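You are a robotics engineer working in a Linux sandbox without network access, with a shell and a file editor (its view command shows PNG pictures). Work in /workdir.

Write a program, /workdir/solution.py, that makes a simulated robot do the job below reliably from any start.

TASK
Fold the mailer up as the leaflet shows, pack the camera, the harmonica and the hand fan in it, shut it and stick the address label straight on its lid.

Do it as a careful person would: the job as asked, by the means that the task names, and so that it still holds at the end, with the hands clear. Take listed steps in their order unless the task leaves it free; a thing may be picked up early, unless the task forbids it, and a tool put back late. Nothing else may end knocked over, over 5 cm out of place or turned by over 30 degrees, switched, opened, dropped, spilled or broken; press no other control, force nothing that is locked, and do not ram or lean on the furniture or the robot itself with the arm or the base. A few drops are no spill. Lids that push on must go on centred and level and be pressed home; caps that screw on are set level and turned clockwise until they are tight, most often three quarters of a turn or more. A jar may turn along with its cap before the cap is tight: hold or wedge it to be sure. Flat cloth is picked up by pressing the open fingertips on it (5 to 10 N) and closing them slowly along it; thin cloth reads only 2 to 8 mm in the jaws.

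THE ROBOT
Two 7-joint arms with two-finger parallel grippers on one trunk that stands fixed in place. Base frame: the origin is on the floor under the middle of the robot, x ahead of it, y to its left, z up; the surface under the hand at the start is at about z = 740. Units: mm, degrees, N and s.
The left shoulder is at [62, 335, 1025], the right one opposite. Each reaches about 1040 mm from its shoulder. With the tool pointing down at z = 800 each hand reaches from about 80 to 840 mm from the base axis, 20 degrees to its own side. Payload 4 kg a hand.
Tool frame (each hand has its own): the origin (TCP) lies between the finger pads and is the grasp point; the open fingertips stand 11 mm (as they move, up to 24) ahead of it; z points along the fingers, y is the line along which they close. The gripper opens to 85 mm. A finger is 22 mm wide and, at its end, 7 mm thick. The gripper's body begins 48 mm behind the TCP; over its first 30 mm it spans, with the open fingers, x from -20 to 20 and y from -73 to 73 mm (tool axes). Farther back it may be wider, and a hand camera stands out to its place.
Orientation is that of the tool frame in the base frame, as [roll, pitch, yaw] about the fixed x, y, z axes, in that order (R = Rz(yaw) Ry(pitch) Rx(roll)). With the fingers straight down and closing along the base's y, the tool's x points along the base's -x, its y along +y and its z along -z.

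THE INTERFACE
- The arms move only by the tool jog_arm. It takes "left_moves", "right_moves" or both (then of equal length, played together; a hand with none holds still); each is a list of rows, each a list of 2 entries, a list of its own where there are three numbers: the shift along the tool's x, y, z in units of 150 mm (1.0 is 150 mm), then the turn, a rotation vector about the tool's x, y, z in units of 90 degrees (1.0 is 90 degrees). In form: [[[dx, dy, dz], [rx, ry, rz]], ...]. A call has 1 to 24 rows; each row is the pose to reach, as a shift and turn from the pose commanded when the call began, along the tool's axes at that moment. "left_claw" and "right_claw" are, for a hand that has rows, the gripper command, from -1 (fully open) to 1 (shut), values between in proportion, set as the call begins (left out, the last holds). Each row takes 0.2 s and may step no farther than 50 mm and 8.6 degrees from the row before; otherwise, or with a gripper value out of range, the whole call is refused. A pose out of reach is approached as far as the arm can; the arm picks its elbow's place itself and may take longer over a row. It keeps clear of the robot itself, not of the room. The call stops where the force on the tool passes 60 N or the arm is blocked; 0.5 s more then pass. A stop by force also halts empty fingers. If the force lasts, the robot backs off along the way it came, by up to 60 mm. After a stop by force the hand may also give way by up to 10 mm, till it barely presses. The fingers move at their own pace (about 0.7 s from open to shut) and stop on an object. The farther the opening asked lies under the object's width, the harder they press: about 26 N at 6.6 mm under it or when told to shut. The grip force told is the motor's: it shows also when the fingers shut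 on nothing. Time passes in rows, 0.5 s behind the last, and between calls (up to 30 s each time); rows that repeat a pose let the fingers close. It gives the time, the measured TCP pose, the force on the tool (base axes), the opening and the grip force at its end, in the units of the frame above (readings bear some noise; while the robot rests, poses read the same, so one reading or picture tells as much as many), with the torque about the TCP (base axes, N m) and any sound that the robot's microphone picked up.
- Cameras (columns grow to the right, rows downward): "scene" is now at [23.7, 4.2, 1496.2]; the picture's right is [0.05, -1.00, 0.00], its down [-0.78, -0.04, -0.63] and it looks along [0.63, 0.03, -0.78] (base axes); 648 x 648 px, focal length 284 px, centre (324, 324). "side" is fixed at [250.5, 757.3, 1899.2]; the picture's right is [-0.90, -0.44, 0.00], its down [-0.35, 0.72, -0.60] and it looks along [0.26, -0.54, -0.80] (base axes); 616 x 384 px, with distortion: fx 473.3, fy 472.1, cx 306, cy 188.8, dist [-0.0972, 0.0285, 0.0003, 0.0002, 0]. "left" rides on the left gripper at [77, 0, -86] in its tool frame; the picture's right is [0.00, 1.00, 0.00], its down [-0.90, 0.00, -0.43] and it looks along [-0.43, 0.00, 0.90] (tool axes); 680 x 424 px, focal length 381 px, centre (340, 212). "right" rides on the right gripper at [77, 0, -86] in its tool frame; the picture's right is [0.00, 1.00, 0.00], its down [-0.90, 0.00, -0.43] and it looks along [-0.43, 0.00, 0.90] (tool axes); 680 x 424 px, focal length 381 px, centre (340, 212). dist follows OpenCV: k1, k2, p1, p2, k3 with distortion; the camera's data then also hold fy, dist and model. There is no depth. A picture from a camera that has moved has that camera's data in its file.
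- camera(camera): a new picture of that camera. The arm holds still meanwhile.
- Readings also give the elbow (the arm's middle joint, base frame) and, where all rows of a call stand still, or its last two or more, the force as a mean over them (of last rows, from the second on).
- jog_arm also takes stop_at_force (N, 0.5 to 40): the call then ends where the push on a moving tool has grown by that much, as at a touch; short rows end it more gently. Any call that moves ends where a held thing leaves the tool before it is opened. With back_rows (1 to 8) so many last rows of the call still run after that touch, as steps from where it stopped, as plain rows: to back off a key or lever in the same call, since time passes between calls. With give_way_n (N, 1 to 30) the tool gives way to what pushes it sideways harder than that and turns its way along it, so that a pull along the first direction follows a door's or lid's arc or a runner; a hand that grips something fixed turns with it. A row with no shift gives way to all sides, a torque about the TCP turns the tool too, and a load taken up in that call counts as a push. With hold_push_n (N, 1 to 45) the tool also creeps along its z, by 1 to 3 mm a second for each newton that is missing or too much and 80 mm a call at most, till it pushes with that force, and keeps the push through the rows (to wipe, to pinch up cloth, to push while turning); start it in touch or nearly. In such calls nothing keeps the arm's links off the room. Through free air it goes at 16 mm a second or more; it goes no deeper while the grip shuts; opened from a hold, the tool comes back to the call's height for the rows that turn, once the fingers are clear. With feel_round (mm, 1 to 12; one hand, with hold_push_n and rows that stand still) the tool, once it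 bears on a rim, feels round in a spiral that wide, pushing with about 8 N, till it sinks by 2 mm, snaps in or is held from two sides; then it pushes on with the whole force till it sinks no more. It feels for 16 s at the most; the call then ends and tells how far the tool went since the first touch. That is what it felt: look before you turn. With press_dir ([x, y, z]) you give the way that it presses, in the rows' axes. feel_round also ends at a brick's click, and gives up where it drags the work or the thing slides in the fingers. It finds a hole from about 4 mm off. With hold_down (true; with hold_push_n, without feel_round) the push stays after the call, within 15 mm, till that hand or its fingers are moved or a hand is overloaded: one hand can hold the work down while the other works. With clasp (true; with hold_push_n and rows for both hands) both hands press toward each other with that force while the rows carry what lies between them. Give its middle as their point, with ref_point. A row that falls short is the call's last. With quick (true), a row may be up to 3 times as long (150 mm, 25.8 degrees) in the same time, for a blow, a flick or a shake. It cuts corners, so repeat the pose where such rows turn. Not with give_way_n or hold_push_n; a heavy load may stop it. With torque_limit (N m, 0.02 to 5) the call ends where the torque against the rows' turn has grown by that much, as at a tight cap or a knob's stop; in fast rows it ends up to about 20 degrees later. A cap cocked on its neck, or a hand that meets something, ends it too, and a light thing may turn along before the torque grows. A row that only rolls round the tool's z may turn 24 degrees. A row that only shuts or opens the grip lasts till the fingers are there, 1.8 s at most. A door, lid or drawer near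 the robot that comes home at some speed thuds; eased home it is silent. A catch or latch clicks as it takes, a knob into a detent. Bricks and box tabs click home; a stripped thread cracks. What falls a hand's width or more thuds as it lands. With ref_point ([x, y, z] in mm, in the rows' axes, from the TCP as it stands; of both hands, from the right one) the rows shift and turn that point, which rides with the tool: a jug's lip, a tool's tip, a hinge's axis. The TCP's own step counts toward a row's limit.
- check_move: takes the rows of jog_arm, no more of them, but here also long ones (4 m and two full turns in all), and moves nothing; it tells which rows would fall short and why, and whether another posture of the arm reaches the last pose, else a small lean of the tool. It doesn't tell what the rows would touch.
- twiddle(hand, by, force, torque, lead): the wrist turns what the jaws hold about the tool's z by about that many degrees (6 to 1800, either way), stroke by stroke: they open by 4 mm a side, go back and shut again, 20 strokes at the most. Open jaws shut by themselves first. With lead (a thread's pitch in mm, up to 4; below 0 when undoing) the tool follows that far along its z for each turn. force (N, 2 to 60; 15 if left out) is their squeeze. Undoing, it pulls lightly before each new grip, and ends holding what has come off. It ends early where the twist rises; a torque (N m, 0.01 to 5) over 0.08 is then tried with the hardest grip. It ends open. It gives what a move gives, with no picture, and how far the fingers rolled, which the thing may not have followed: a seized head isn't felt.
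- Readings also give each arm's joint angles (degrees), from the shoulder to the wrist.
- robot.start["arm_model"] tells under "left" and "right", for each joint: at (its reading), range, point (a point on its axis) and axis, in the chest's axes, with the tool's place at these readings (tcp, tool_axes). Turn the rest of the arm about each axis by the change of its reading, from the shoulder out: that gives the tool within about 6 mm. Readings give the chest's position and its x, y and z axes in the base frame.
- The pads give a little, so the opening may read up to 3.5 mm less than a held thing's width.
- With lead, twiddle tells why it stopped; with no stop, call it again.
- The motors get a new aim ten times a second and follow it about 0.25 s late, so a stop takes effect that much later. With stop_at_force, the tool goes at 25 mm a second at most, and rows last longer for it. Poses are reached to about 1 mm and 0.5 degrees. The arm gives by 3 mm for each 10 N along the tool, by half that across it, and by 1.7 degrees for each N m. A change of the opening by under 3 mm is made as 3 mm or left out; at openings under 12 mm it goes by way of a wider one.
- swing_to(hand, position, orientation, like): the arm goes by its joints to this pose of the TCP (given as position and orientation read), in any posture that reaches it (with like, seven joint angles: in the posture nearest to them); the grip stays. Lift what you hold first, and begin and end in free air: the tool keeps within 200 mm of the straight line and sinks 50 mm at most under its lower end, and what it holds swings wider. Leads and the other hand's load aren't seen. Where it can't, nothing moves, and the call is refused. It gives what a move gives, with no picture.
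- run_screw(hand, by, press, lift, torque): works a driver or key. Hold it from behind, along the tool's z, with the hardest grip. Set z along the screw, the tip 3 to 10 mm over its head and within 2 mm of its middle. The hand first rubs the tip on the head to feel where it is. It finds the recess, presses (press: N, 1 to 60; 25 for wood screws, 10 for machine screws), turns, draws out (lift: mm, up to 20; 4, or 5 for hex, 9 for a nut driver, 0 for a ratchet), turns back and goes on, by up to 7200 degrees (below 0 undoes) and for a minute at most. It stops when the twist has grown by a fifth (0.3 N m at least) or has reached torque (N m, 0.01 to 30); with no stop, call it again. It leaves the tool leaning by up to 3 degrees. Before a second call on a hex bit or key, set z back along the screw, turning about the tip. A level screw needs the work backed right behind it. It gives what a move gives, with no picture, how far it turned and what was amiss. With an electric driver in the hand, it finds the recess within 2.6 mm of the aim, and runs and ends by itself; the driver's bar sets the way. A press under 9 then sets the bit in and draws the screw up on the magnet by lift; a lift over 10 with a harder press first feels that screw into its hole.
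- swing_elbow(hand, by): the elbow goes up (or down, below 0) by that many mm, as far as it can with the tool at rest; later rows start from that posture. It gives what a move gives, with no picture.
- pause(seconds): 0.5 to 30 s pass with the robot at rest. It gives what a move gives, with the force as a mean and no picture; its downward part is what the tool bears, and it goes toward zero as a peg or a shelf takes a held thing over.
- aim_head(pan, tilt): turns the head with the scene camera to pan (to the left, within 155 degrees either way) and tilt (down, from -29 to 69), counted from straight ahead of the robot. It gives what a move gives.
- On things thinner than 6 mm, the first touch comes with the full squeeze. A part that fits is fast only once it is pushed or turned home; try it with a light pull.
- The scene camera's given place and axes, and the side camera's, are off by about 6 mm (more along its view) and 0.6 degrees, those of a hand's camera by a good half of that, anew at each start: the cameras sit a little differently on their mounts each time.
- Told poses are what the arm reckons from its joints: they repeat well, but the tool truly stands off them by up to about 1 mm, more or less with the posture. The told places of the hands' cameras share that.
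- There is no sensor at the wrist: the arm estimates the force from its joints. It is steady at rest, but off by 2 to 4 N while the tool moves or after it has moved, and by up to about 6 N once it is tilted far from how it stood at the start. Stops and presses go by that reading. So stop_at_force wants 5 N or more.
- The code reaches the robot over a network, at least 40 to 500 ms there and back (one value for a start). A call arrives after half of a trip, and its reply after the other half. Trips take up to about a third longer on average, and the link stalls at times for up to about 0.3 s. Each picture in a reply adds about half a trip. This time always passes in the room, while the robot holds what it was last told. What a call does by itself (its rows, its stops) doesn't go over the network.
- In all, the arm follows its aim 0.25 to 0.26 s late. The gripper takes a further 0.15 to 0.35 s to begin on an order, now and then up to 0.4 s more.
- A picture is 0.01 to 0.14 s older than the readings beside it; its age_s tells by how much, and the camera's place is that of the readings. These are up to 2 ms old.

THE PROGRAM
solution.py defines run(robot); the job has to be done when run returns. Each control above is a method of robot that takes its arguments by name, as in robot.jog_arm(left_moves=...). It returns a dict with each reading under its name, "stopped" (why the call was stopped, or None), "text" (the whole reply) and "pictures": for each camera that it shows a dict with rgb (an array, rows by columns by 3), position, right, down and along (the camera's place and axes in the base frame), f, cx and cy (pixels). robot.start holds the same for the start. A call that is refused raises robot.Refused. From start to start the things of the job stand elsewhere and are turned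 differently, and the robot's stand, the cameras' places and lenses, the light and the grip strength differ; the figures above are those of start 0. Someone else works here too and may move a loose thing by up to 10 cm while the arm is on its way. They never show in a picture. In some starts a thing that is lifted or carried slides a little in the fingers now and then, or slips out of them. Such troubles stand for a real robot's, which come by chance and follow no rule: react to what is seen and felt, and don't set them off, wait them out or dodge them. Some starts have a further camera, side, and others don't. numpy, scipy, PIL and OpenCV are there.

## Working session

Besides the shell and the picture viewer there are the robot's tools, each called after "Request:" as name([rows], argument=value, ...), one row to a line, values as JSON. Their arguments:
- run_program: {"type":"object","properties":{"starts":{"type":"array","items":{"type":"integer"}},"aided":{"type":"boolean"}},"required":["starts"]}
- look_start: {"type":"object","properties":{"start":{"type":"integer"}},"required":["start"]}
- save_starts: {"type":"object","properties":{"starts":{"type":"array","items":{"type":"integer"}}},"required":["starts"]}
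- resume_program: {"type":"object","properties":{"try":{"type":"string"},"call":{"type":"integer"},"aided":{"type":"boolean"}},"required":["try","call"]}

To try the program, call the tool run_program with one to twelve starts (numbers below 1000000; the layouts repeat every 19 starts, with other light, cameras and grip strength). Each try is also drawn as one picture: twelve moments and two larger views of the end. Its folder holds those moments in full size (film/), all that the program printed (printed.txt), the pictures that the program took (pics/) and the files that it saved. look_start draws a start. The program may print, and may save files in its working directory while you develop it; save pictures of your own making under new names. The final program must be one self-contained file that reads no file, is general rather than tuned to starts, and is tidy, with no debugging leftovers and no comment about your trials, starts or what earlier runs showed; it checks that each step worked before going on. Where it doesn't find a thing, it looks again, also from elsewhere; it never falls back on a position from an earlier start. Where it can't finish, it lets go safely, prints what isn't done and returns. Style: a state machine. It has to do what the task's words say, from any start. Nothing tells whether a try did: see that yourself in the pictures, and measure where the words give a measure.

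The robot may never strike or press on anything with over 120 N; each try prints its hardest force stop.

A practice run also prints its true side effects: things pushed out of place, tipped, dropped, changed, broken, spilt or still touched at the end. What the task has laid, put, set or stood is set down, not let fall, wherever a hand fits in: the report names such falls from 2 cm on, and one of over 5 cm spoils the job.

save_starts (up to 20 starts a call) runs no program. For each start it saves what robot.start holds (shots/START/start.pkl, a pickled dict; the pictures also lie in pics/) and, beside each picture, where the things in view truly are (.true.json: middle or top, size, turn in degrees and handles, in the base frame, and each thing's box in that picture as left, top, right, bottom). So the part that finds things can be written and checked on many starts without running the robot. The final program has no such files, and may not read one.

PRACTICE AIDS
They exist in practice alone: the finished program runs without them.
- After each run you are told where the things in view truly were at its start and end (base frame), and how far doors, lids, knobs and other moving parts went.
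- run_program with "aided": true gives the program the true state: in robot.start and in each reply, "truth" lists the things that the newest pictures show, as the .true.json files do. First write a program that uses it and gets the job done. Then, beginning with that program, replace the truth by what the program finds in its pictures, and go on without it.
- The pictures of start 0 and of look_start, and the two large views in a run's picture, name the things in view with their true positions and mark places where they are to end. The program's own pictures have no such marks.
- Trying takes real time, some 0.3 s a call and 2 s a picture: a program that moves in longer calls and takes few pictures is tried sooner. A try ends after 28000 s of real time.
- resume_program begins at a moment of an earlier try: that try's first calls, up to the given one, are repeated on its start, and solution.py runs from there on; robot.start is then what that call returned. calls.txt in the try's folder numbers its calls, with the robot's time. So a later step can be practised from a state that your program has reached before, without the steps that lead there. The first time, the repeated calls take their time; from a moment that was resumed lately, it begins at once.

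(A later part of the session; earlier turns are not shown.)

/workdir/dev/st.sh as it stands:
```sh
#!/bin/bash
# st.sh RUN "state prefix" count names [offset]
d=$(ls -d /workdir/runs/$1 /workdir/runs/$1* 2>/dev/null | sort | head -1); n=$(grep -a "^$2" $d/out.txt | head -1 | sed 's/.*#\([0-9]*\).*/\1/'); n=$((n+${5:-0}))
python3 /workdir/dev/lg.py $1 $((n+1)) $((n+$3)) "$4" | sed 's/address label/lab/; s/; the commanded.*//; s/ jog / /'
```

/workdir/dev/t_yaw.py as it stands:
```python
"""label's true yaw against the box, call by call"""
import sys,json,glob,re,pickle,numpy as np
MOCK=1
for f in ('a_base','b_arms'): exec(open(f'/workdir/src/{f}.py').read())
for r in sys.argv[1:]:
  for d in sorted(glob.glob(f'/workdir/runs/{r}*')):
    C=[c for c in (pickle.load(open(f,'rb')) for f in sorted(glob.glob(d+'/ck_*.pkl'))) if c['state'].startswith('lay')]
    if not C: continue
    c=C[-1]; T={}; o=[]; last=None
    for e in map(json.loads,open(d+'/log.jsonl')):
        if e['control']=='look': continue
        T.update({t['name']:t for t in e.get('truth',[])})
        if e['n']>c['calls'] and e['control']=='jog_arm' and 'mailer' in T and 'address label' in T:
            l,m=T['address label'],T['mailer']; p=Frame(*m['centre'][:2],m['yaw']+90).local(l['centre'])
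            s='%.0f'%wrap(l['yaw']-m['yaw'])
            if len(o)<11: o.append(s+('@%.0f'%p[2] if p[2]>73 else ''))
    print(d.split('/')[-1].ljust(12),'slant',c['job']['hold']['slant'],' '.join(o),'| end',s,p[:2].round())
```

Request:
run_program(starts=[38,39,40,41,43,44,45,46], aided=true)

```text
start 38: the program ran to its end; ended at 808 s after 394 calls; force stops 0; side effects: none; picture: runs/099_start38/film.png
truly, at the start (base frame, mm): mailer middle [420.0, -34.0, 741.0], turned -83.0 degrees; camera middle [588.0, -354.0, 750.0], turned -36.0 degrees; mailer inside top [424.0, -34.0, 743.0], turned -83.0 degrees; harmonica middle [422.0, -371.0, 749.0], turned 90.0 degrees; hand fan middle [750.0, -205.0, 748.0], turned -110.0 degrees; address label middle [480.0, 370.0, 815.0], turned -102.0 degrees; mailer left back ear middle [500.0, 106.0, 741.0], turned to 0.0 degrees (shut 90.0, open 0.0); mailer left lid wing middle [600.0, 108.0, 741.0], turned to 0.0 degrees (shut 90.0, open 0.0); mailer left outer wall middle [403.0, 103.0, 741.0], turned to 0.0 degrees (shut 90.0, open 0.0); mailer left wall top middle [398.0, 140.0, 741.0], turned to 0.0 degrees (shut 90.0, open 0.0); mailer right inner wall middle [447.0, -246.0, 741.0], turned to 0.0 degrees (shut 90.0, open 0.0); mailer left inner wall middle [393.0, 177.0, 741.0], turned to 0.0 degrees (shut 90.0, open 0.0); mailer back wall middle [518.0, -22.0, 741.0], turned to -0.0 degrees (shut 90.0, open 0.0); mailer lid middle [614.0, -9.0, 741.0], turned to -0.0 degrees (shut 90.0, open 0.0); mailer right wall top middle [443.0, -209.0, 741.0], turned to 0.0 degrees (shut 90.0, open 0.0); mailer right outer wall middle [438.0, -171.0, 741.0], turned to 0.0 degrees (shut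 90.0, open 0.0)
truly, at the end (base frame, mm): mailer middle [464.0, 11.0, 741.0], turned -90.0 degrees; camera middle [465.0, 38.0, 753.0], turned 0.0 degrees; mailer inside top [468.0, 11.0, 743.0], turned -90.0 degrees; harmonica middle [465.0, -22.0, 752.0], turned 180.0 degrees; hand fan middle [452.0, 11.0, 771.0], turned -87.0 degrees; address label middle [468.0, 11.0, 810.0], turned -91.0 degrees; mailer left wall top middle [464.0, 112.0, 811.0], turned to 90.1 degrees (shut 90.0, open 0.0); mailer right wall top middle [463.0, -89.0, 811.0], turned to 90.1 degrees (shut 90.0, open 0.0); mailer left outer wall middle [464.0, 115.0, 776.0], turned to 89.6 degrees (shut 90.0, open 0.0); mailer left lid wing middle [465.0, 101.0, 782.0], turned to 94.6 degrees (shut 90.0, open 0.0); mailer right outer wall middle [463.0, -92.0, 776.0], turned to 89.6 degrees (shut 90.0, open 0.0); mailer right lid wing middle [464.0, -78.0, 782.0], turned to 95.3 degrees (shut 90.0, open 0.0); mailer left front ear middle [429.0, 112.0, 775.0], turned to 89.6 degrees (shut 90.0, open 0.0); mailer right front ear middle [428.0, -88.0, 775.0], turned to 89.6 degrees (shut 90.0, open 0.0); mailer left inner wall middle [464.0, 108.0, 776.0], turned to 89.3 degrees (shut 90.0, open 0.0); mailer right inner wall middle [463.0, -85.0, 776.0], turned to 89.3 degrees (shut 90.0, open 0.0)
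truly, parts that move: mailer left back ear turns from 90 (shut) to 0 (open) degrees: 0 at the start, -2.1 to 90 on the way, 89.6 at the end; mailer left lid wing turns from 90 (shut) to 0 (open) degrees: 0 at the start, 0 to 167.4 on the way, 94.6 at the end; mailer left outer wall turns from 90 (shut) to 0 (open) degrees: 0 at the start, 0 to 90.4 on the way, 89.6 at the end; mailer left wall top turns from 90 (shut) to 0 (open) degrees: 0 at the start, -1.1 to 98.8 on the way, 90.1 at the end; mailer right inner wall turns from 90 (shut) to 0 (open) degrees: 0 at the start, -0.2 to 110.3 on the way, 89.3 at the end; mailer left inner wall turns from 90 (shut) to 0 (open) degrees: 0 at the start, 0 to 107.1 on the way, 89.3 at the end; mailer back wall turns from 90 (shut) to 0 (open) degrees: -0 at the start, -0 to 91.1 on the way, 90.6 at the end; mailer lid turns from 90 (shut) to 0 (open) degrees: -0 at the start, -16.7 to 91.5 on the way, 91.5 at the end
  #391 [464 11 -0.2] err 0 0 -0 Lwing=95 Rwing=95
   label [ 3.6 -0.7] -0.5 0.791907514450867
FAILS []

start 39: the program ran to its end; ended at 878 s after 395 calls; force stops 0; side effects: none; picture: runs/099_start39/film.png
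truly, at the start (base frame, mm): mailer middle [404.0, -94.0, 741.0], turned -72.0 degrees; camera middle [464.0, -458.0, 750.0], turned 7.0 degrees; mailer inside top [408.0, -93.0, 743.0], turned -72.0 degrees; harmonica middle [351.0, -401.0, 749.0], turned -138.0 degrees; hand fan middle [656.0, -388.0, 748.0], turned -165.0 degrees; address label middle [597.0, 216.0, 815.0], turned -79.0 degrees; mailer left outer wall middle [362.0, 37.0, 741.0], turned to 0.0 degrees (shut 90.0, open 0.0); mailer left wall top middle [351.0, 73.0, 741.0], turned to 0.0 degrees (shut 90.0, open 0.0); mailer left back ear middle [458.0, 58.0, 741.0], turned to 0.0 degrees (shut 90.0, open 0.0); mailer left inner wall middle [339.0, 109.0, 741.0], turned to 0.0 degrees (shut 90.0, open 0.0); mailer left front ear middle [273.0, -1.0, 741.0], turned to -0.0 degrees (shut 90.0, open 0.0); mailer back wall middle [498.0, -64.0, 741.0], turned to -0.0 degrees (shut 90.0, open 0.0); mailer front wall middle [311.0, -124.0, 741.0], turned to 0.0 degrees (shut 90.0, open 0.0); mailer left lid wing middle [555.0, 78.0, 741.0], turned to 0.0 degrees (shut 90.0, open 0.0); mailer lid middle [591.0, -35.0, 741.0], turned to -0.0 degrees (shut 90.0, open 0.0); mailer right outer wall middle [446.0, -226.0, 741.0], turned to 0.0 degrees (shut 90.0, open 0.0)
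truly, at the end (base frame, mm): mailer middle [463.0, 9.0, 741.0], turned -89.0 degrees; camera middle [466.0, 35.0, 753.0], turned -179.0 degrees; mailer inside top [467.0, 9.0, 743.0], turned -89.0 degrees; harmonica middle [469.0, -25.0, 752.0], turned 1.0 degrees; hand fan middle [455.0, 7.0, 771.0], turned -90.0 degrees; address label middle [468.0, 8.0, 810.0], turned -89.0 degrees; mailer left wall top middle [462.0, 109.0, 810.0], turned to 90.6 degrees (shut 90.0, open 0.0); mailer right wall top middle [465.0, -91.0, 811.0], turned to 90.1 degrees (shut 90.0, open 0.0); mailer left outer wall middle [462.0, 112.0, 776.0], turned to 89.6 degrees (shut 90.0, open 0.0); mailer left lid wing middle [463.0, 99.0, 782.0], turned to 94.6 degrees (shut 90.0, open 0.0); mailer right outer wall middle [465.0, -95.0, 776.0], turned to 89.6 degrees (shut 90.0, open 0.0); mailer right lid wing middle [466.0, -81.0, 782.0], turned to 93.9 degrees (shut 90.0, open 0.0); mailer right front ear middle [429.0, -92.0, 775.0], turned to 89.6 degrees (shut 90.0, open 0.0); mailer left front ear middle [426.0, 108.0, 775.0], turned to 89.6 degrees (shut 90.0, open 0.0); mailer left inner wall middle [462.0, 105.0, 776.0], turned to 88.8 degrees (shut 90.0, open 0.0); mailer right inner wall middle [465.0, -88.0, 776.0], turned to 89.3 degrees (shut 90.0, open 0.0)
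truly, parts that move: mailer left outer wall turns from 90 (shut) to 0 (open) degrees: 0 at the start, 0 to 90.4 on the way, 89.6 at the end; mailer left wall top turns from 90 (shut) to 0 (open) degrees: 0 at the start, -1.3 to 98.9 on the way, 90.6 at the end; mailer left back ear turns from 90 (shut) to 0 (open) degrees: 0 at the start, -3.3 to 90 on the way, 89.6 at the end; mailer left inner wall turns from 90 (shut) to 0 (open) degrees: 0 at the start, 0 to 106.3 on the way, 88.8 at the end; mailer left front ear turns from 90 (shut) to 0 (open) degrees: -0 at the start, -78.9 to 168.8 on the way, 89.6 at the end; mailer back wall turns from 90 (shut) to 0 (open) degrees: -0 at the start, -0 to 91.1 on the way, 90.6 at the end; mailer front wall turns from 90 (shut) to 0 (open) degrees: 0 at the start, 0 to 161.6 on the way, 89.4 at the end; mailer left lid wing turns from 90 (shut) to 0 (open) degrees: 0 at the start, 0 to 167.9 on the way, 94.6 at the end
  #392 [464 9 1.1] err 1 -0 0 Lwing=95
   label [ 3.5 -0.1] -0.2 0.7175141242937854
FAILS []

start 40: the program ran to its end; ended at 809 s after 429 calls; force stops 0; side effects: none; picture: runs/099_start40/film.png
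truly, at the start (base frame, mm): mailer middle [373.0, -15.0, 741.0], turned -89.0 degrees; camera middle [422.0, -415.0, 750.0], turned -77.0 degrees; mailer inside top [377.0, -15.0, 743.0], turned -89.0 degrees; harmonica middle [704.0, -291.0, 749.0], turned 48.0 degrees; hand fan middle [559.0, -345.0, 748.0], turned -129.0 degrees; address label middle [595.0, 304.0, 815.0], turned -86.0 degrees; mailer left outer wall middle [370.0, 123.0, 741.0], turned to 0.0 degrees (shut 90.0, open 0.0); mailer right inner wall middle [377.0, -228.0, 741.0], turned to 0.0 degrees (shut 90.0, open 0.0); mailer right wall top middle [376.0, -191.0, 741.0], turned to 0.0 degrees (shut 90.0, open 0.0); mailer back wall middle [471.0, -13.0, 741.0], turned to -0.0 degrees (shut 90.0, open 0.0); mailer left wall top middle [369.0, 161.0, 741.0], turned to 0.0 degrees (shut 90.0, open 0.0); mailer left back ear middle [467.0, 116.0, 741.0], turned to 0.0 degrees (shut 90.0, open 0.0); mailer front wall middle [275.0, -17.0, 741.0], turned to 0.0 degrees (shut 90.0, open 0.0); mailer left front ear middle [273.0, 111.0, 741.0], turned to -0.0 degrees (shut 90.0, open 0.0); mailer right back ear middle [473.0, -142.0, 741.0], turned to 0.0 degrees (shut 90.0, open 0.0); mailer right outer wall middle [376.0, -153.0, 741.0], turned to 0.0 degrees (shut 90.0, open 0.0)
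truly, at the end (base frame, mm): mailer middle [462.0, 11.0, 741.0], turned -90.0 degrees; camera middle [464.0, 37.0, 753.0], turned 1.0 degrees; mailer inside top [466.0, 11.0, 743.0], turned -90.0 degrees; harmonica middle [467.0, -22.0, 752.0], turned -179.0 degrees; hand fan middle [452.0, 11.0, 771.0], turned -87.0 degrees; address label middle [460.0, 12.0, 810.0], turned -89.0 degrees; mailer left wall top middle [462.0, 112.0, 810.0], turned to 90.6 degrees (shut 90.0, open 0.0); mailer right wall top middle [463.0, -89.0, 811.0], turned to 89.5 degrees (shut 90.0, open 0.0); mailer left outer wall middle [462.0, 115.0, 776.0], turned to 89.6 degrees (shut 90.0, open 0.0); mailer left lid wing middle [463.0, 101.0, 782.0], turned to 95.0 degrees (shut 90.0, open 0.0); mailer right outer wall middle [463.0, -92.0, 776.0], turned to 89.6 degrees (shut 90.0, open 0.0); mailer right lid wing middle [464.0, -79.0, 782.0], turned to 92.8 degrees (shut 90.0, open 0.0); mailer left front ear middle [426.0, 111.0, 775.0], turned to 89.6 degrees (shut 90.0, open 0.0); mailer left inner wall middle [462.0, 108.0, 776.0], turned to 88.8 degrees (shut 90.0, open 0.0); mailer right front ear middle [427.0, -89.0, 775.0], turned to 89.6 degrees (shut 90.0, open 0.0); mailer right inner wall middle [463.0, -85.0, 777.0], turned to 89.9 degrees (shut 90.0, open 0.0)
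truly, parts that move: mailer left outer wall turns from 90 (shut) to 0 (open) degrees: 0 at the start, 0 to 90.4 on the way, 89.6 at the end; mailer right inner wall turns from 90 (shut) to 0 (open) degrees: 0 at the start, 0 to 107 on the way, 89.9 at the end; mailer right wall top turns from 90 (shut) to 0 (open) degrees: 0 at the start, 0 to 99 on the way, 89.5 at the end; mailer back wall turns from 90 (shut) to 0 (open) degrees: -0 at the start, -0 to 91.1 on the way, 90.6 at the end; mailer left wall top turns from 90 (shut) to 0 (open) degrees: 0 at the start, -1.3 to 98.7 on the way, 90.6 at the end; mailer left back ear turns from 90 (shut) to 0 (open) degrees: 0 at the start, -2.4 to 90 on the way, 89.6 at the end; mailer front wall turns from 90 (shut) to 0 (open) degrees: 0 at the start, 0 to 161.5 on the way, 89.4 at the end; mailer left front ear turns from 90 (shut) to 0 (open) degrees: -0 at the start, -78.8 to 168.8 on the way, 89.6 at the end
  #426 [463 10 0.5] err 1 -1 1 Lwing=95
   label [-3.   0.8] 1.0 0.7734806629834254
FAILS ['pack the hand fan: stopped in row 6 (right hand): the held thing left the tool; the comma']

start 41: the program ran to its end; ended at 791 s after 416 calls; force stops 0; side effects: none; picture: runs/099_start41/film.png
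truly, at the start (base frame, mm): mailer middle [524.0, -70.0, 741.0], turned -113.0 degrees; camera middle [361.0, -322.0, 750.0], turned 7.0 degrees; mailer inside top [528.0, -72.0, 743.0], turned -113.0 degrees; harmonica middle [659.0, -388.0, 749.0], turned 107.0 degrees; hand fan middle [545.0, -408.0, 748.0], turned -126.0 degrees; address label middle [560.0, 243.0, 815.0], turned -72.0 degrees; mailer right inner wall middle [440.0, -266.0, 741.0], turned to 0.0 degrees (shut 90.0, open 0.0); mailer right wall top middle [454.0, -232.0, 741.0], turned to 0.0 degrees (shut 90.0, open 0.0); mailer right outer wall middle [469.0, -197.0, 741.0], turned to 0.0 degrees (shut 90.0, open 0.0); mailer right back ear middle [562.0, -227.0, 741.0], turned to 0.0 degrees (shut 90.0, open 0.0); mailer left outer wall middle [579.0, 56.0, 741.0], turned to 0.0 degrees (shut 90.0, open 0.0); mailer left wall top middle [594.0, 91.0, 741.0], turned to 0.0 degrees (shut 90.0, open 0.0); mailer left front ear middle [486.0, 86.0, 741.0], turned to -0.0 degrees (shut 90.0, open 0.0); mailer right front ear middle [384.0, -150.0, 741.0], turned to -0.0 degrees (shut 90.0, open 0.0); mailer right lid wing middle [657.0, -257.0, 741.0], turned to 0.0 degrees (shut 90.0, open 0.0); mailer front wall middle [434.0, -32.0, 741.0], turned to 0.0 degrees (shut 90.0, open 0.0)
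truly, at the end (base frame, mm): mailer middle [465.0, 11.0, 741.0], turned -91.0 degrees; camera middle [464.0, 37.0, 753.0], turned 179.0 degrees; mailer inside top [469.0, 11.0, 743.0], turned -91.0 degrees; harmonica middle [467.0, -22.0, 752.0], turned 179.0 degrees; hand fan middle [454.0, 12.0, 771.0], turned -92.0 degrees; address label middle [464.0, 13.0, 810.0], turned -92.0 degrees; mailer left wall top middle [467.0, 111.0, 811.0], turned to 89.7 degrees (shut 90.0, open 0.0); mailer right wall top middle [463.0, -89.0, 810.0], turned to 91.0 degrees (shut 90.0, open 0.0); mailer left outer wall middle [467.0, 115.0, 776.0], turned to 89.6 degrees (shut 90.0, open 0.0); mailer left lid wing middle [467.0, 102.0, 782.0], turned to 93.3 degrees (shut 90.0, open 0.0); mailer right outer wall middle [463.0, -92.0, 776.0], turned to 89.6 degrees (shut 90.0, open 0.0); mailer left front ear middle [431.0, 112.0, 775.0], turned to 89.6 degrees (shut 90.0, open 0.0); mailer right lid wing middle [464.0, -79.0, 782.0], turned to 95.1 degrees (shut 90.0, open 0.0); mailer right front ear middle [428.0, -88.0, 775.0], turned to 89.6 degrees (shut 90.0, open 0.0); mailer left inner wall middle [466.0, 108.0, 777.0], turned to 89.7 degrees (shut 90.0, open 0.0); mailer right inner wall middle [463.0, -85.0, 776.0], turned to 88.4 degrees (shut 90.0, open 0.0)
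truly, parts that move: mailer right inner wall turns from 90 (shut) to 0 (open) degrees: 0 at the start, -0.1 to 100.5 on the way, 88.4 at the end; mailer right wall top turns from 90 (shut) to 0 (open) degrees: 0 at the start, -0.2 to 99.2 on the way, 91 at the end; mailer right outer wall turns from 90 (shut) to 0 (open) degrees: 0 at the start, 0 to 90.4 on the way, 89.6 at the end; mailer right back ear turns from 90 (shut) to 0 (open) degrees: 0 at the start, -3.2 to 90 on the way, 89.6 at the end; mailer left outer wall turns from 90 (shut) to 0 (open) degrees: 0 at the start, 0 to 90.4 on the way, 89.6 at the end; mailer left wall top turns from 90 (shut) to 0 (open) degrees: 0 at the start, -1.3 to 98.7 on the way, 89.7 at the end; mailer left front ear turns from 90 (shut) to 0 (open) degrees: -0 at the start, -78.8 to 172 on the way, 89.6 at the end; mailer right front ear turns from 90 (shut) to 0 (open) degrees: -0 at the start, -78.8 to 167.1 on the way, 89.6 at the end
  #413 [463 12 -1.0] err -2 1 -0 Rwing=95
   label [-0.6  1.9] -0.5 0.8729281767955801
FAILS []

start 43: the program ran to its end; ended at 793 s after 407 calls; force stops 0; side effects: none; picture: runs/099_start43/film.png
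truly, at the start (base frame, mm): mailer middle [393.0, 14.0, 741.0], turned -79.0 degrees; camera middle [378.0, -306.0, 750.0], turned -161.0 degrees; mailer inside top [397.0, 15.0, 743.0], turned -79.0 degrees; harmonica middle [539.0, -393.0, 749.0], turned -64.0 degrees; hand fan middle [581.0, -215.0, 748.0], turned -141.0 degrees; address label middle [535.0, 439.0, 815.0], turned -100.0 degrees; mailer left lid wing middle [562.0, 168.0, 741.0], turned to 0.0 degrees (shut 90.0, open 0.0); mailer left back ear middle [463.0, 159.0, 741.0], turned to 0.0 degrees (shut 90.0, open 0.0); mailer lid middle [585.0, 52.0, 741.0], turned to -0.0 degrees (shut 90.0, open 0.0); mailer back wall middle [490.0, 33.0, 741.0], turned to -0.0 degrees (shut 90.0, open 0.0); mailer right inner wall middle [434.0, -195.0, 741.0], turned to 0.0 degrees (shut 90.0, open 0.0); mailer left outer wall middle [366.0, 149.0, 741.0], turned to 0.0 degrees (shut 90.0, open 0.0); mailer left wall top middle [359.0, 187.0, 741.0], turned to 0.0 degrees (shut 90.0, open 0.0); mailer right wall top middle [427.0, -158.0, 741.0], turned to 0.0 degrees (shut 90.0, open 0.0); mailer left inner wall middle [351.0, 223.0, 741.0], turned to 0.0 degrees (shut 90.0, open 0.0); mailer tuck flap middle [676.0, 70.0, 741.0], turned to -0.0 degrees (shut 90.0, open 0.0)
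truly, at the end (base frame, mm): mailer middle [464.0, 11.0, 741.0], turned -89.0 degrees; camera middle [465.0, 36.0, 753.0], turned 2.0 degrees; mailer inside top [468.0, 11.0, 743.0], turned -89.0 degrees; harmonica middle [467.0, -25.0, 752.0], turned 2.0 degrees; hand fan middle [452.0, 10.0, 771.0], turned -87.0 degrees; address label middle [469.0, 9.0, 810.0], turned -91.0 degrees; mailer left wall top middle [463.0, 111.0, 811.0], turned to 84.5 degrees (shut 90.0, open 0.0); mailer right wall top middle [465.0, -89.0, 811.0], turned to 89.3 degrees (shut 90.0, open 0.0); mailer left outer wall middle [463.0, 114.0, 776.0], turned to 89.6 degrees (shut 90.0, open 0.0); mailer left lid wing middle [464.0, 100.0, 782.0], turned to 95.7 degrees (shut 90.0, open 0.0); mailer left front ear middle [428.0, 111.0, 775.0], turned to 89.6 degrees (shut 90.0, open 0.0); mailer left inner wall middle [463.0, 107.0, 777.0], turned to 94.9 degrees (shut 90.0, open 0.0); mailer right outer wall middle [465.0, -93.0, 776.0], turned to 89.6 degrees (shut 90.0, open 0.0); mailer right lid wing middle [466.0, -80.0, 782.0], turned to 93.6 degrees (shut 90.0, open 0.0); mailer right front ear middle [430.0, -90.0, 775.0], turned to 89.6 degrees (shut 90.0, open 0.0); mailer right inner wall middle [465.0, -86.0, 777.0], turned to 90.2 degrees (shut 90.0, open 0.0)
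truly, parts that move: mailer left lid wing turns from 90 (shut) to 0 (open) degrees: 0 at the start, 0 to 168.7 on the way, 95.7 at the end; mailer left back ear turns from 90 (shut) to 0 (open) degrees: 0 at the start, -3 to 91.3 on the way, 89.6 at the end; mailer lid turns from 90 (shut) to 0 (open) degrees: -0 at the start, -17.1 to 91.5 on the way, 91.5 at the end; mailer back wall turns from 90 (shut) to 0 (open) degrees: -0 at the start, -0 to 91.1 on the way, 90.6 at the end; mailer right inner wall turns from 90 (shut) to 0 (open) degrees: 0 at the start, -0.2 to 107.3 on the way, 90.2 at the end; mailer left outer wall turns from 90 (shut) to 0 (open) degrees: 0 at the start, 0 to 90.4 on the way, 89.6 at the end; mailer left wall top turns from 90 (shut) to 0 (open) degrees: 0 at the start, -1.2 to 96.3 on the way, 84.5 at the end; mailer right wall top turns from 90 (shut) to 0 (open) degrees: 0 at the start, -0.2 to 98.8 on the way, 89.3 at the end
  #404 [465 8 1.3] err 1 -3 0 lid=86 Lwing=95 Ltop=90(84) Linner=90(95)
   label [ 4.7 -1.4] -1.3 0.7861271676300579
FAILS []

start 44: the program ran to its end; ended at 785 s after 404 calls; force stops 0; side effects: none; picture: runs/099_start44/film.png
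truly, at the start (base frame, mm): mailer middle [564.0, -92.0, 741.0], turned -84.0 degrees; camera middle [448.0, -330.0, 750.0], turned -33.0 degrees; mailer inside top [568.0, -92.0, 743.0], turned -84.0 degrees; harmonica middle [701.0, -403.0, 749.0], turned -85.0 degrees; hand fan middle [527.0, -522.0, 748.0], turned -108.0 degrees; address label middle [676.0, 193.0, 815.0], turned -89.0 degrees; mailer left front ear middle [453.0, 25.0, 741.0], turned to -0.0 degrees (shut 90.0, open 0.0); mailer left wall top middle [545.0, 83.0, 741.0], turned to 0.0 degrees (shut 90.0, open 0.0); mailer left outer wall middle [549.0, 45.0, 741.0], turned to 0.0 degrees (shut 90.0, open 0.0); mailer left inner wall middle [541.0, 120.0, 741.0], turned to 0.0 degrees (shut 90.0, open 0.0); mailer front wall middle [466.0, -103.0, 741.0], turned to 0.0 degrees (shut 90.0, open 0.0); mailer left back ear middle [647.0, 46.0, 741.0], turned to 0.0 degrees (shut 90.0, open 0.0); mailer right inner wall middle [586.0, -304.0, 741.0], turned to 0.0 degrees (shut 90.0, open 0.0); mailer right front ear middle [481.0, -231.0, 741.0], turned to -0.0 degrees (shut 90.0, open 0.0); mailer right wall top middle [582.0, -267.0, 741.0], turned to 0.0 degrees (shut 90.0, open 0.0); label feeder middle [714.0, 194.0, 777.0], turned -89.0 degrees
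truly, at the end (base frame, mm): mailer middle [459.0, 10.0, 741.0], turned -91.0 degrees; camera middle [463.0, 40.0, 753.0], turned -1.0 degrees; mailer inside top [463.0, 10.0, 743.0], turned -91.0 degrees; harmonica middle [461.0, -21.0, 752.0], turned -2.0 degrees; hand fan middle [449.0, 12.0, 771.0], turned -88.0 degrees; address label middle [463.0, 10.0, 810.0], turned -92.0 degrees; mailer right wall top middle [457.0, -90.0, 810.0], turned to 92.1 degrees (shut 90.0, open 0.0); mailer left wall top middle [462.0, 111.0, 811.0], turned to 90.0 degrees (shut 90.0, open 0.0); mailer right outer wall middle [457.0, -93.0, 776.0], turned to 89.6 degrees (shut 90.0, open 0.0); mailer right lid wing middle [458.0, -80.0, 782.0], turned to 93.6 degrees (shut 90.0, open 0.0); mailer left outer wall middle [462.0, 114.0, 776.0], turned to 89.6 degrees (shut 90.0, open 0.0); mailer left lid wing middle [462.0, 101.0, 782.0], turned to 94.0 degrees (shut 90.0, open 0.0); mailer left front ear middle [426.0, 111.0, 775.0], turned to 89.6 degrees (shut 90.0, open 0.0); mailer right front ear middle [422.0, -89.0, 775.0], turned to 89.6 degrees (shut 90.0, open 0.0); mailer right inner wall middle [457.0, -86.0, 776.0], turned to 87.3 degrees (shut 90.0, open 0.0); mailer left inner wall middle [462.0, 107.0, 777.0], turned to 89.4 degrees (shut 90.0, open 0.0)
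truly, parts that move: mailer left front ear turns from 90 (shut) to 0 (open) degrees: -0 at the start, -78.7 to 170.3 on the way, 89.6 at the end; mailer left wall top turns from 90 (shut) to 0 (open) degrees: 0 at the start, -1.2 to 98.8 on the way, 90 at the end; mailer left outer wall turns from 90 (shut) to 0 (open) degrees: 0 at the start, 0 to 90.4 on the way, 89.6 at the end; mailer left inner wall turns from 90 (shut) to 0 (open) degrees: 0 at the start, 0 to 107.2 on the way, 89.4 at the end; mailer front wall turns from 90 (shut) to 0 (open) degrees: 0 at the start, 0 to 161.4 on the way, 89.4 at the end; mailer left back ear turns from 90 (shut) to 0 (open) degrees: 0 at the start, -2.8 to 90 on the way, 89.6 at the end; mailer right inner wall turns from 90 (shut) to 0 (open) degrees: 0 at the start, -0.2 to 104.8 on the way, 87.3 at the end; mailer right front ear turns from 90 (shut) to 0 (open) degrees: -0 at the start, -78.7 to 167.1 on the way, 89.6 at the end
  #401 [459 11 -1.3] err -0 1 -0 Lwing=96
   label [3.5 0.1] -0.3 0.8465909090909091
FAILS []

start 45: the program ran to its end; ended at 753 s after 400 calls; force stops 0; side effects: none; picture: runs/099_start45/film.png
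truly, at the start (base frame, mm): mailer middle [448.0, 117.0, 741.0], turned -150.0 degrees; camera middle [310.0, -281.0, 750.0], turned 32.0 degrees; mailer inside top [450.0, 113.0, 743.0], turned -150.0 degrees; harmonica middle [423.0, -309.0, 749.0], turned -123.0 degrees; hand fan middle [588.0, -410.0, 748.0], turned 93.0 degrees; address label middle [444.0, 424.0, 815.0], turned -84.0 degrees; mailer left outer wall middle [567.0, 186.0, 741.0], turned to 0.0 degrees (shut 90.0, open 0.0); mailer left back ear middle [608.0, 97.0, 741.0], turned to 0.0 degrees (shut 90.0, open 0.0); mailer back wall middle [497.0, 31.0, 741.0], turned to -0.0 degrees (shut 90.0, open 0.0); mailer left wall top middle [600.0, 205.0, 741.0], turned to 0.0 degrees (shut 90.0, open 0.0); mailer left front ear middle [511.0, 265.0, 741.0], turned to -0.0 degrees (shut 90.0, open 0.0); mailer left inner wall middle [632.0, 223.0, 741.0], turned to 0.0 degrees (shut 90.0, open 0.0); mailer front wall middle [399.0, 201.0, 741.0], turned to 0.0 degrees (shut 90.0, open 0.0); mailer left lid wing middle [648.0, 6.0, 741.0], turned to 0.0 degrees (shut 90.0, open 0.0); mailer lid middle [546.0, -53.0, 741.0], turned to -0.0 degrees (shut 90.0, open 0.0); mailer right lid wing middle [444.0, -112.0, 741.0], turned to 0.0 degrees (shut 90.0, open 0.0)
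truly, at the end (base frame, mm): mailer middle [460.0, 8.0, 741.0], turned -91.0 degrees; camera middle [462.0, 33.0, 753.0], turned -180.0 degrees; mailer inside top [464.0, 8.0, 743.0], turned -91.0 degrees; harmonica middle [462.0, -26.0, 752.0], turned 0.0 degrees; hand fan middle [450.0, 8.0, 771.0], turned 89.0 degrees; address label middle [457.0, 8.0, 810.0], turned -91.0 degrees; mailer right wall top middle [459.0, -92.0, 811.0], turned to 90.0 degrees (shut 90.0, open 0.0); mailer left wall top middle [461.0, 108.0, 810.0], turned to 90.8 degrees (shut 90.0, open 0.0); mailer right outer wall middle [459.0, -96.0, 776.0], turned to 89.6 degrees (shut 90.0, open 0.0); mailer right lid wing middle [460.0, -83.0, 782.0], turned to 93.0 degrees (shut 90.0, open 0.0); mailer left outer wall middle [461.0, 111.0, 776.0], turned to 89.6 degrees (shut 90.0, open 0.0); mailer left lid wing middle [462.0, 98.0, 782.0], turned to 94.9 degrees (shut 90.0, open 0.0); mailer left front ear middle [426.0, 108.0, 775.0], turned to 89.6 degrees (shut 90.0, open 0.0); mailer right front ear middle [423.0, -92.0, 775.0], turned to 89.6 degrees (shut 90.0, open 0.0); mailer right inner wall middle [459.0, -89.0, 777.0], turned to 89.4 degrees (shut 90.0, open 0.0); mailer left inner wall middle [461.0, 104.0, 776.0], turned to 88.7 degrees (shut 90.0, open 0.0)
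truly, parts that move: mailer left outer wall turns from 90 (shut) to 0 (open) degrees: 0 at the start, 0 to 90.4 on the way, 89.6 at the end; mailer left back ear turns from 90 (shut) to 0 (open) degrees: 0 at the start, -2.7 to 90 on the way, 89.6 at the end; mailer back wall turns from 90 (shut) to 0 (open) degrees: -0 at the start, -0 to 91.1 on the way, 90.6 at the end; mailer left wall top turns from 90 (shut) to 0 (open) degrees: 0 at the start, -1.3 to 99 on the way, 90.8 at the end; mailer left front ear turns from 90 (shut) to 0 (open) degrees: -0 at the start, -78.7 to 169.5 on the way, 89.6 at the end; mailer left inner wall turns from 90 (shut) to 0 (open) degrees: 0 at the start, 0 to 106.3 on the way, 88.7 at the end; mailer front wall turns from 90 (shut) to 0 (open) degrees: 0 at the start, 0 to 161.4 on the way, 89.4 at the end; mailer left lid wing turns from 90 (shut) to 0 (open) degrees: 0 at the start, 0 to 169.5 on the way, 94.9 at the end
  #397 [460 8 -0.1] err 0 -0 1 Lwing=95
   label [-3.4  0.5] 0.1 0.8370786516853933
FAILS []

start 46: the program ran to its end; ended at 835 s after 405 calls; force stops 0; side effects: none; picture: runs/099_start46/film.png
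truly, at the start (base frame, mm): mailer middle [397.0, -11.0, 741.0], turned -65.0 degrees; camera middle [352.0, -453.0, 750.0], turned -124.0 degrees; mailer inside top [401.0, -9.0, 743.0], turned -65.0 degrees; harmonica middle [587.0, -250.0, 749.0], turned -118.0 degrees; hand fan middle [596.0, -421.0, 748.0], turned 126.0 degrees; address label middle [353.0, 381.0, 815.0], turned -118.0 degrees; mailer back wall middle [486.0, 31.0, 741.0], turned to -0.0 degrees (shut 90.0, open 0.0); mailer left back ear middle [430.0, 147.0, 741.0], turned to 0.0 degrees (shut 90.0, open 0.0); mailer left outer wall middle [338.0, 113.0, 741.0], turned to 0.0 degrees (shut 90.0, open 0.0); mailer lid middle [574.0, 73.0, 741.0], turned to -0.0 degrees (shut 90.0, open 0.0); mailer left lid wing middle [524.0, 179.0, 741.0], turned to 0.0 degrees (shut 90.0, open 0.0); mailer left wall top middle [321.0, 148.0, 741.0], turned to 0.0 degrees (shut 90.0, open 0.0); mailer left inner wall middle [306.0, 181.0, 741.0], turned to 0.0 degrees (shut 90.0, open 0.0); mailer right back ear middle [540.0, -86.0, 741.0], turned to 0.0 degrees (shut 90.0, open 0.0); mailer front wall middle [308.0, -53.0, 741.0], turned to 0.0 degrees (shut 90.0, open 0.0); mailer left front ear middle [254.0, 63.0, 741.0], turned to -0.0 degrees (shut 90.0, open 0.0)
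truly, at the end (base frame, mm): mailer middle [459.0, 10.0, 741.0], turned -90.0 degrees; camera middle [462.0, 36.0, 753.0], turned 0.0 degrees; mailer inside top [463.0, 10.0, 743.0], turned -90.0 degrees; harmonica middle [462.0, -24.0, 752.0], turned 0.0 degrees; hand fan middle [448.0, 13.0, 771.0], turned 91.0 degrees; address label middle [458.0, 10.0, 810.0], turned -89.0 degrees; mailer right wall top middle [458.0, -91.0, 811.0], turned to 90.2 degrees (shut 90.0, open 0.0); mailer left wall top middle [460.0, 110.0, 810.0], turned to 91.4 degrees (shut 90.0, open 0.0); label feeder middle [386.0, 363.0, 777.0], turned -118.0 degrees; mailer left outer wall middle [460.0, 113.0, 776.0], turned to 89.6 degrees (shut 90.0, open 0.0); mailer right outer wall middle [458.0, -94.0, 776.0], turned to 89.6 degrees (shut 90.0, open 0.0); mailer right lid wing middle [459.0, -80.0, 782.0], turned to 94.8 degrees (shut 90.0, open 0.0); mailer left lid wing middle [461.0, 99.0, 782.0], turned to 95.8 degrees (shut 90.0, open 0.0); mailer left front ear middle [424.0, 110.0, 775.0], turned to 89.6 degrees (shut 90.0, open 0.0); mailer right front ear middle [423.0, -90.0, 775.0], turned to 89.6 degrees (shut 90.0, open 0.0); mailer right inner wall middle [458.0, -87.0, 776.0], turned to 89.2 degrees (shut 90.0, open 0.0)
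truly, parts that move: mailer back wall turns from 90 (shut) to 0 (open) degrees: -0 at the start, -0 to 91.1 on the way, 90.6 at the end; mailer left back ear turns from 90 (shut) to 0 (open) degrees: 0 at the start, -3.6 to 90 on the way, 89.6 at the end; mailer left outer wall turns from 90 (shut) to 0 (open) degrees: 0 at the start, 0 to 90.4 on the way, 89.6 at the end; mailer lid turns from 90 (shut) to 0 (open) degrees: -0 at the start, -16 to 91.5 on the way, 91.5 at the end; mailer left lid wing turns from 90 (shut) to 0 (open) degrees: 0 at the start, 0 to 169.8 on the way, 95.8 at the end; mailer left wall top turns from 90 (shut) to 0 (open) degrees: 0 at the start, -1.2 to 98.6 on the way, 91.4 at the end; mailer left inner wall turns from 90 (shut) to 0 (open) degrees: 0 at the start, 0 to 106.6 on the way, 88 at the end; mailer right back ear turns from 90 (shut) to 0 (open) degrees: 0 at the start, -3.6 to 90 on the way, 89.6 at the end
  #402 [460 10 -0.3] err 1 -0 -0 Lwing=96 Rwing=94
   label [-1.9 -0. ] 1.0 0.7823529411764706
FAILS []
```

```bash
cd /workdir; python3 dev/t_lock.py 099; python3 dev/t_yaw.py 099; dev/st.sh 099_start43 "lock the left" 44 "back,Ltop,Linner,Louter,LbE,LfE" 18 | cut -c1-190 | head -30
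```

```text
099_start38 l f90.5 b87.4 fE95.2 bE90.0 75/12 90/11 98/15 98/26 98/39 98/50 99/60 99/60 | 80/99 17 clicks 2
099_start38 r f90.3 b87.2 fE94.2 bE78.9 75/12 90/11 98/15 98/27 99/39 99/49 99/59 82/84 | 80/99 16 clicks 2
099_start39 l f90.3 b87.9 fE95.2 bE90.0 75/12 90/11 98/15 98/26 98/38 98/50 99/60 99/60 | 81/98 17 clicks 2
099_start39 r f90.0 b87.7 fE94.7 bE80.0 76/12 90/11 98/16 98/28 98/38 98/50 98/62 99/61 | 81/99 16 clicks 2
099_start40 l f90.7 b86.6 fE94.4 bE90.0 75/12 90/11 98/15 98/26 98/41 98/51 99/58 99/59 | 80/99 17 clicks 2
099_start40 r f90.0 b86.5 fE94.5 bE76.8 75/12 90/11 98/16 98/27 98/42 98/51 99/60 99/61 | 81/99 16 clicks 2
099_start41 l f90.6 b88.1 fE96.2 bE90.0 76/12 91/11 98/16 98/28 98/40 98/52 99/58 99/61 | 80/99 17 clicks 2
099_start41 r f90.1 b87.4 fE93.3 bE79.9 74/13 90/11 98/14 99/27 98/39 98/39 98/50 99/58 | 80/99 16 clicks 2
099_start43 l f90.4 b87.0 fE94.5 bE89.5 62/13 85/12 91/22 93/33 95/40 96/48 96/63 96/63 | 80/99 16 clicks 2
099_start43 r f90.0 b87.7 fE94.7 bE79.4 75/12 91/11 98/17 98/28 98/39 98/52 99/60 99/62 | 81/98 16 clicks 2
099_start44 l f90.2 b87.8 fE95.4 bE90.0 75/12 91/11 98/15 98/26 98/38 98/50 99/59 99/59 | 81/98 17 clicks 2
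099_start44 r f90.1 b88.2 fE93.6 bE83.0 75/12 90/11 98/14 99/26 99/37 99/50 99/59 85/81 | 80/99 15 clicks 2
099_start45 l f90.3 b87.0 fE94.3 bE90.0 75/12 89/11 98/14 98/27 98/39 98/50 99/59 99/59 | 81/98 18 clicks 2
099_start45 r f90.0 b87.2 fE94.7 bE78.7 77/12 90/11 98/16 98/27 98/40 98/51 99/60 83/83 | 80/99 15 clicks 2
099_start46 l f90.5 b87.0 fE94.5 bE90.0 77/12 91/11 98/16 98/29 98/40 98/51 99/59 98/60 | 80/99 17 clicks 2
099_start46 r f90.0 b87.2 fE95.2 bE78.9 76/12 91/11 98/15 99/26 99/38 98/50 99/59 99/61 | 80/99 16 clicks 2
099_start38  slant 104 0@161 -6@135 -1@94 0@91 0@91 -1@90 -1@90 -1@75 -1@75 -1@74 -1 | end -1 [4. 0.]
099_start39  slant 100 -1@159 -5@133 0@94 0@90 0@89 0@89 0@89 0@74 0@74 0 0 | end 0 [ 5. -1.]
099_start40  slant 100 0@159 -3@132 2@95 1@91 1@92 1@92 1@91 1@91 1 1 1 | end 1 [-2.  1.]
099_start41  slant 100 0@164 -7@138 -2@95 -1@92 0@91 0@91 -1@91 -1@91 -1@80 -1@80 -1@79 | end -1 [-1.  2.]
099_start43  slant 112 1@164 -8@136 -2@95 -1@91 0@91 -1@90 -2@89 -2@78 -2@78 -2@78 -2 | end -2 [ 5. -2.]
099_start44  slant 100 0@159 -6@134 -1@94 0@90 0@90 -1@90 -1@90 -1@74 -1@74 -1@74 -1 | end -1 [4. 0.]
099_start45  slant 100 1@162 -7@136 -1@94 0@90 1@90 1@90 0@89 0@89 0@78 0@78 0@78 | end 0 [-3. -0.]
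099_start46  slant 128 0@160 -2@131 1@95 1@92 0@92 0@92 0@91 0@91 1@74 1@74 1 | end 1 [-1.  0.]
179 L(-21 85 78) w57.6 f(-1 -0 4) M(-2 0 1 1) Linner=13 Ltop=62 LfE=94 Louter=90 LbE=90 
180 L(-21 84 65) w57.1 f(-1 3 4) M(-2 0 1 1) Ltop=85 Linner=12 LfE=94 Louter=90 LbE=90 
181 L(-21 83 57) w47.3 f(-1 -1 6) M(-2 0 1 1) Ltop=91 Linner=22 LfE=94 Louter=90 LbE=90 
182 L(-21 85 52) w40.0 f(-2 1 6) M(-2 0 1 1) Ltop=93 Linner=33 LfE=94 Louter=90 LbE=90 
183 L(-21 87 47) w33.2 f(-1 -0 6) M(-2 0 1 1) Ltop=95 Linner=40 LfE=94 Louter=90 LbE=90 
184 L(-17 89 32) w39.6 f(-7 3 10) M(-1 2 2 -1) Linner=48 LfE=94 Ltop=96 Louter=90 LbE=90 
185 L(-16 95 31) w28.4 f(-2 -0 2) M(-1 2 2 -1) LfE=94 Ltop=96 Linner=63 Louter=90 LbE=90 
186 L(-16 95 31) w28.1 f(-3 -0 0) R(80 -69 175) w3.2 f(11 -4 21) M(-0 2 2 -1) LfE=94 Linner=63 Ltop=96 Louter=90 LbE=90 
187 L(-16 97 34) w21.6 f(-2 -2 -3) R(80 -71 175) w3.2 f(8 -7 22) M(-0 2 3 -1) LfE=94 Ltop=83 Linner=82 Louter=90 LbE=91 
188 L(-18 108 42) w22.4 f(-3 1 -2) M(-2 2 5 -1) Ltop=71 LfE=90 Linner=109 Louter=90 LbE=90 
189 L(-15 106 37) w18.4 f(-1 1 2) R(78 -70 175) w3.2 f(2 -3 -0) M(-1 2 2 -1) Ltop=79 Linner=100 LfE=90 Louter=90 LbE=90 stopped in row 9 (left hand): the held thing left the tool
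190 L(-15 101 30) w18.0 f(1 4 2) R(77 -70 175) w3.2 f(5 -6 19) M(-3 1 1 -1) Linner=99 Ltop=80 Louter=90 LfE=90 LbE=90 heard: click, click 
191 L(-15 100 31) w40.0 f(1 3 1) M(-3 1 2 -0) Linner=99 Ltop=80 Louter=90 LfE=90 LbE=90 
192 L(-23 92 99) w40.0 f(-1 0 1) M(-3 1 2 -0) Ltop=80 Linner=99 LfE=90 Louter=90 LbE=90 
193 L(7 216 299) w0.0 f(2 1 0) M(-3 1 2 -0) back=88 
196 L(-63 48 79) w40.0 f(2 2 1) M(0 3 2 0) Ltop=80 LfE=90 Linner=99 Louter=90 LbE=90 
197 L(-64 48 43) w40.0 f(-2 -1 1) M(0 3 2 0) LfE=90 Ltop=80 Linner=99 Louter=90 LbE=90 
198 L(-64 47 41) w2.7 f(-2 -1 1) M(-1 3 2 0) LfE=90 Ltop=80 Linner=99 Louter=90 LbE=90 
199 L(-64 47 42) w2.7 f(0 -0 0) M(-1 3 2 0) LfE=90 Ltop=80 Linner=99 Louter=90 LbE=90 
200 L(-65 47 41) w2.7 f(-2 0 -0) R(101 -68 170) w3.2 f(5 -4 -2) M(-2 2 2 -1) LfE=90 Ltop=80 Linner=99 Louter=90 LbE=90 back=88 
201 L(-63 47 41) w2.7 f(2 -0 3) R(100 -72 173) w60.4 f(-0 -3 -1) M(0 3 2 0) LfE=90 Ltop=80 Linner=99 Louter=90 LbE=90 back=88 
202 L(-63 47 41) w2.7 f(-0 2 1) R(115 -130 211) w60.4 f(1 -2 -1) M(0 3 2 0) LfE=90 Ltop=80 Linner=99 Louter=90 LbE=90 back=88 
203 L(-63 47 41) w2.7 f(-0 -0 3) R(-47 -207 297) w0.0 f(1 -1 -2) M(0 3 2 0) LfE=90 Ltop=80 Linner=99 Louter=90 LbE=90 back=88 
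204 L(-64 47 41) w2.7 f(0 1 5) R(-53 -210 300) w0.0 f(1 -1 -2) M(0 3 2 0) LfE=90 Ltop=80 Linner=99 Louter=90 LbE=90 back=88 
207 L(-66 48 41) w2.7 f(0 -0 2) R(-5 -262 64) w0.0 f(1 -3 1) M(-3 3 2 -0) LfE=90 Ltop=80 Linner=99 Louter=90 LbE=90 back=88 
208 R(-5 -219 37) w0.0 f(-1 -6 1) M(-3 3 2 -0) LfE=90 Ltop=80 Linner=99 Louter=90 LbE=90 
209 L(-66 48 41) w2.7 f(-1 2 1) R(-21 -112 124) w0.0 f(2 -1 -2) M(-3 3 2 -0) LfE=90 Ltop=80 Linner=99 Louter=90 LbE=90 
210 R(-21 -114 127) w56.4 f(1 -1 -1) M(-3 3 2 -0) LfE=90 Ltop=80 Linner=99 Louter=90 LbE=90 
211 L(-66 48 41) w2.7 f(1 -1 -0) R(-20 -86 77) w56.4 f(2 0 2) M(-3 2 2 -0) LfE=90 Ltop=80 Linner=99 Louter=90 
212 L(-66 48 41) w2.7 f(-1 2 5) R(-21 -84 65) w56.4 f(2 1 2) M(-3 3 2 -0) LfE=90 Ltop=80 Linner=99 Louter=90 
```

```bash
cd /workdir; dev/st.sh 099_start43 "press the walls" 22 "Ltop,Linner,Rtop,Rinner" | cut -c1-190; echo; dev/st.sh 099_start44 "press the walls" 22 "Ltop,Linner,Rtop,Rinner" | cut -c1-190
```

```text
228 L(-46 53 42) w2.7 f(-1 2 -2) M(10 -2 2 -10) Ltop=80 Linner=99 Rinner=98 
229 L(-46 54 44) w44.9 f(-0 1 -0) M(10 -2 1 -10) Ltop=80 Linner=99 Rinner=98 
230 L(-39 97 99) w44.9 f(0 3 0) M(10 -2 1 -10) Ltop=80 Linner=99 Rtop=81 
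231 L(20 211 300) w0.0 f(-2 -1 0) M(10 -2 1 -10) Ltop=80 Rtop=81 Linner=99 
235 L(-0 99 120) w0.0 f(-1 1 0) M(-1 3 1 -1) Ltop=80 Linner=99 
236 L(-0 99 76) w0.0 f(-0 -0 0) M(-1 3 1 -1) Ltop=80 Linner=99 
237 L(0 98 72) w0.0 f(-5 2 23) M(-1 3 1 -1) Ltop=84 Linner=95 
238 L(-0 99 120) w0.0 f(-1 1 -0) M(-1 3 1 0) Ltop=84 Linner=95 
239 L(-25 215 301) w0.0 f(0 1 1) M(-1 3 1 0) Ltop=84 Rtop=81 Linner=95 
240 R(0 -99 120) w0.0 f(1 1 -2) M(-1 3 1 0) Rtop=81 Rinner=98 
241 R(-0 -99 76) w0.0 f(2 0 -0) M(-1 3 1 0) Rtop=81 Rinner=98 
242 R(0 -98 72) w0.0 f(-2 -4 21) M(-1 3 1 0) Rtop=89 Rinner=90 
243 R(1 -99 120) w0.0 f(1 0 -2) M(-1 3 1 0) Rtop=89 Rinner=90 
244 L(-25 215 301) w0.0 f(1 1 -1) R(-24 -216 300) w0.0 f(-1 -1 1) M(-1 3 1 0) Ltop=84 Rtop=89 Linner=95 
248 R(-49 -309 137) w85.2 f(-0 2 -1) M(-1 2 1 -0) Rtop=89 Rinner=90 Ltop=84 

225 L(-34 74 42) w2.9 f(-1 1 2) M(26 20 3 -4) Ltop=81 Linner=98 
226 L(-34 76 44) w44.9 f(-1 0 1) M(25 22 1 -4) Ltop=81 Linner=98 
227 L(-31 119 99) w44.9 f(1 -1 2) M(25 22 1 -4) Ltop=81 Linner=98 Rtop=80 
228 L(16 240 300) w0.0 f(1 -1 3) R(-13 -189 300) w0.0 f(1 1 1) M(25 22 1 -4) Rtop=80 Ltop=81 Rinner=99 
232 L(-0 98 120) w0.0 f(1 -0 2) M(-0 -1 1 0) Ltop=81 Linner=98 
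233 L(-1 98 76) w0.0 f(-0 2 1) M(-0 -1 1 0) Ltop=81 Linner=98 
234 L(-0 97 71) w0.0 f(-6 3 22) M(-0 -1 1 0) Ltop=90 Linner=89 
235 L(0 98 120) w0.0 f(0 0 -2) M(-0 -1 1 0) Ltop=90 Linner=89 
236 L(-26 215 300) w0.0 f(0 -1 0) M(-0 -1 1 0) Rtop=80 Ltop=90 Rinner=99 
237 R(-0 -99 120) w0.0 f(0 -2 1) M(-0 -1 1 0) Rtop=80 Rinner=99 
238 R(-0 -99 75) w0.0 f(0 -0 1) M(-0 -1 1 0) Rtop=80 Rinner=99 
239 R(-0 -98 71) w0.0 f(-3 -3 21) M(-0 -1 1 0) Rtop=92 Rinner=87 
240 R(-0 -99 120) w0.0 f(1 -0 -1) M(-0 -2 1 0) Rtop=92 Rinner=87 
241 R(-24 -216 300) w0.0 f(0 -0 1) M(-0 -2 1 0) Rtop=92 Ltop=90 Rinner=87 
245 R(-48 -378 137) w85.1 f(1 0 -1) M(0 -1 1 0) Ltop=90 Rtop=92 Rinner=87 
```

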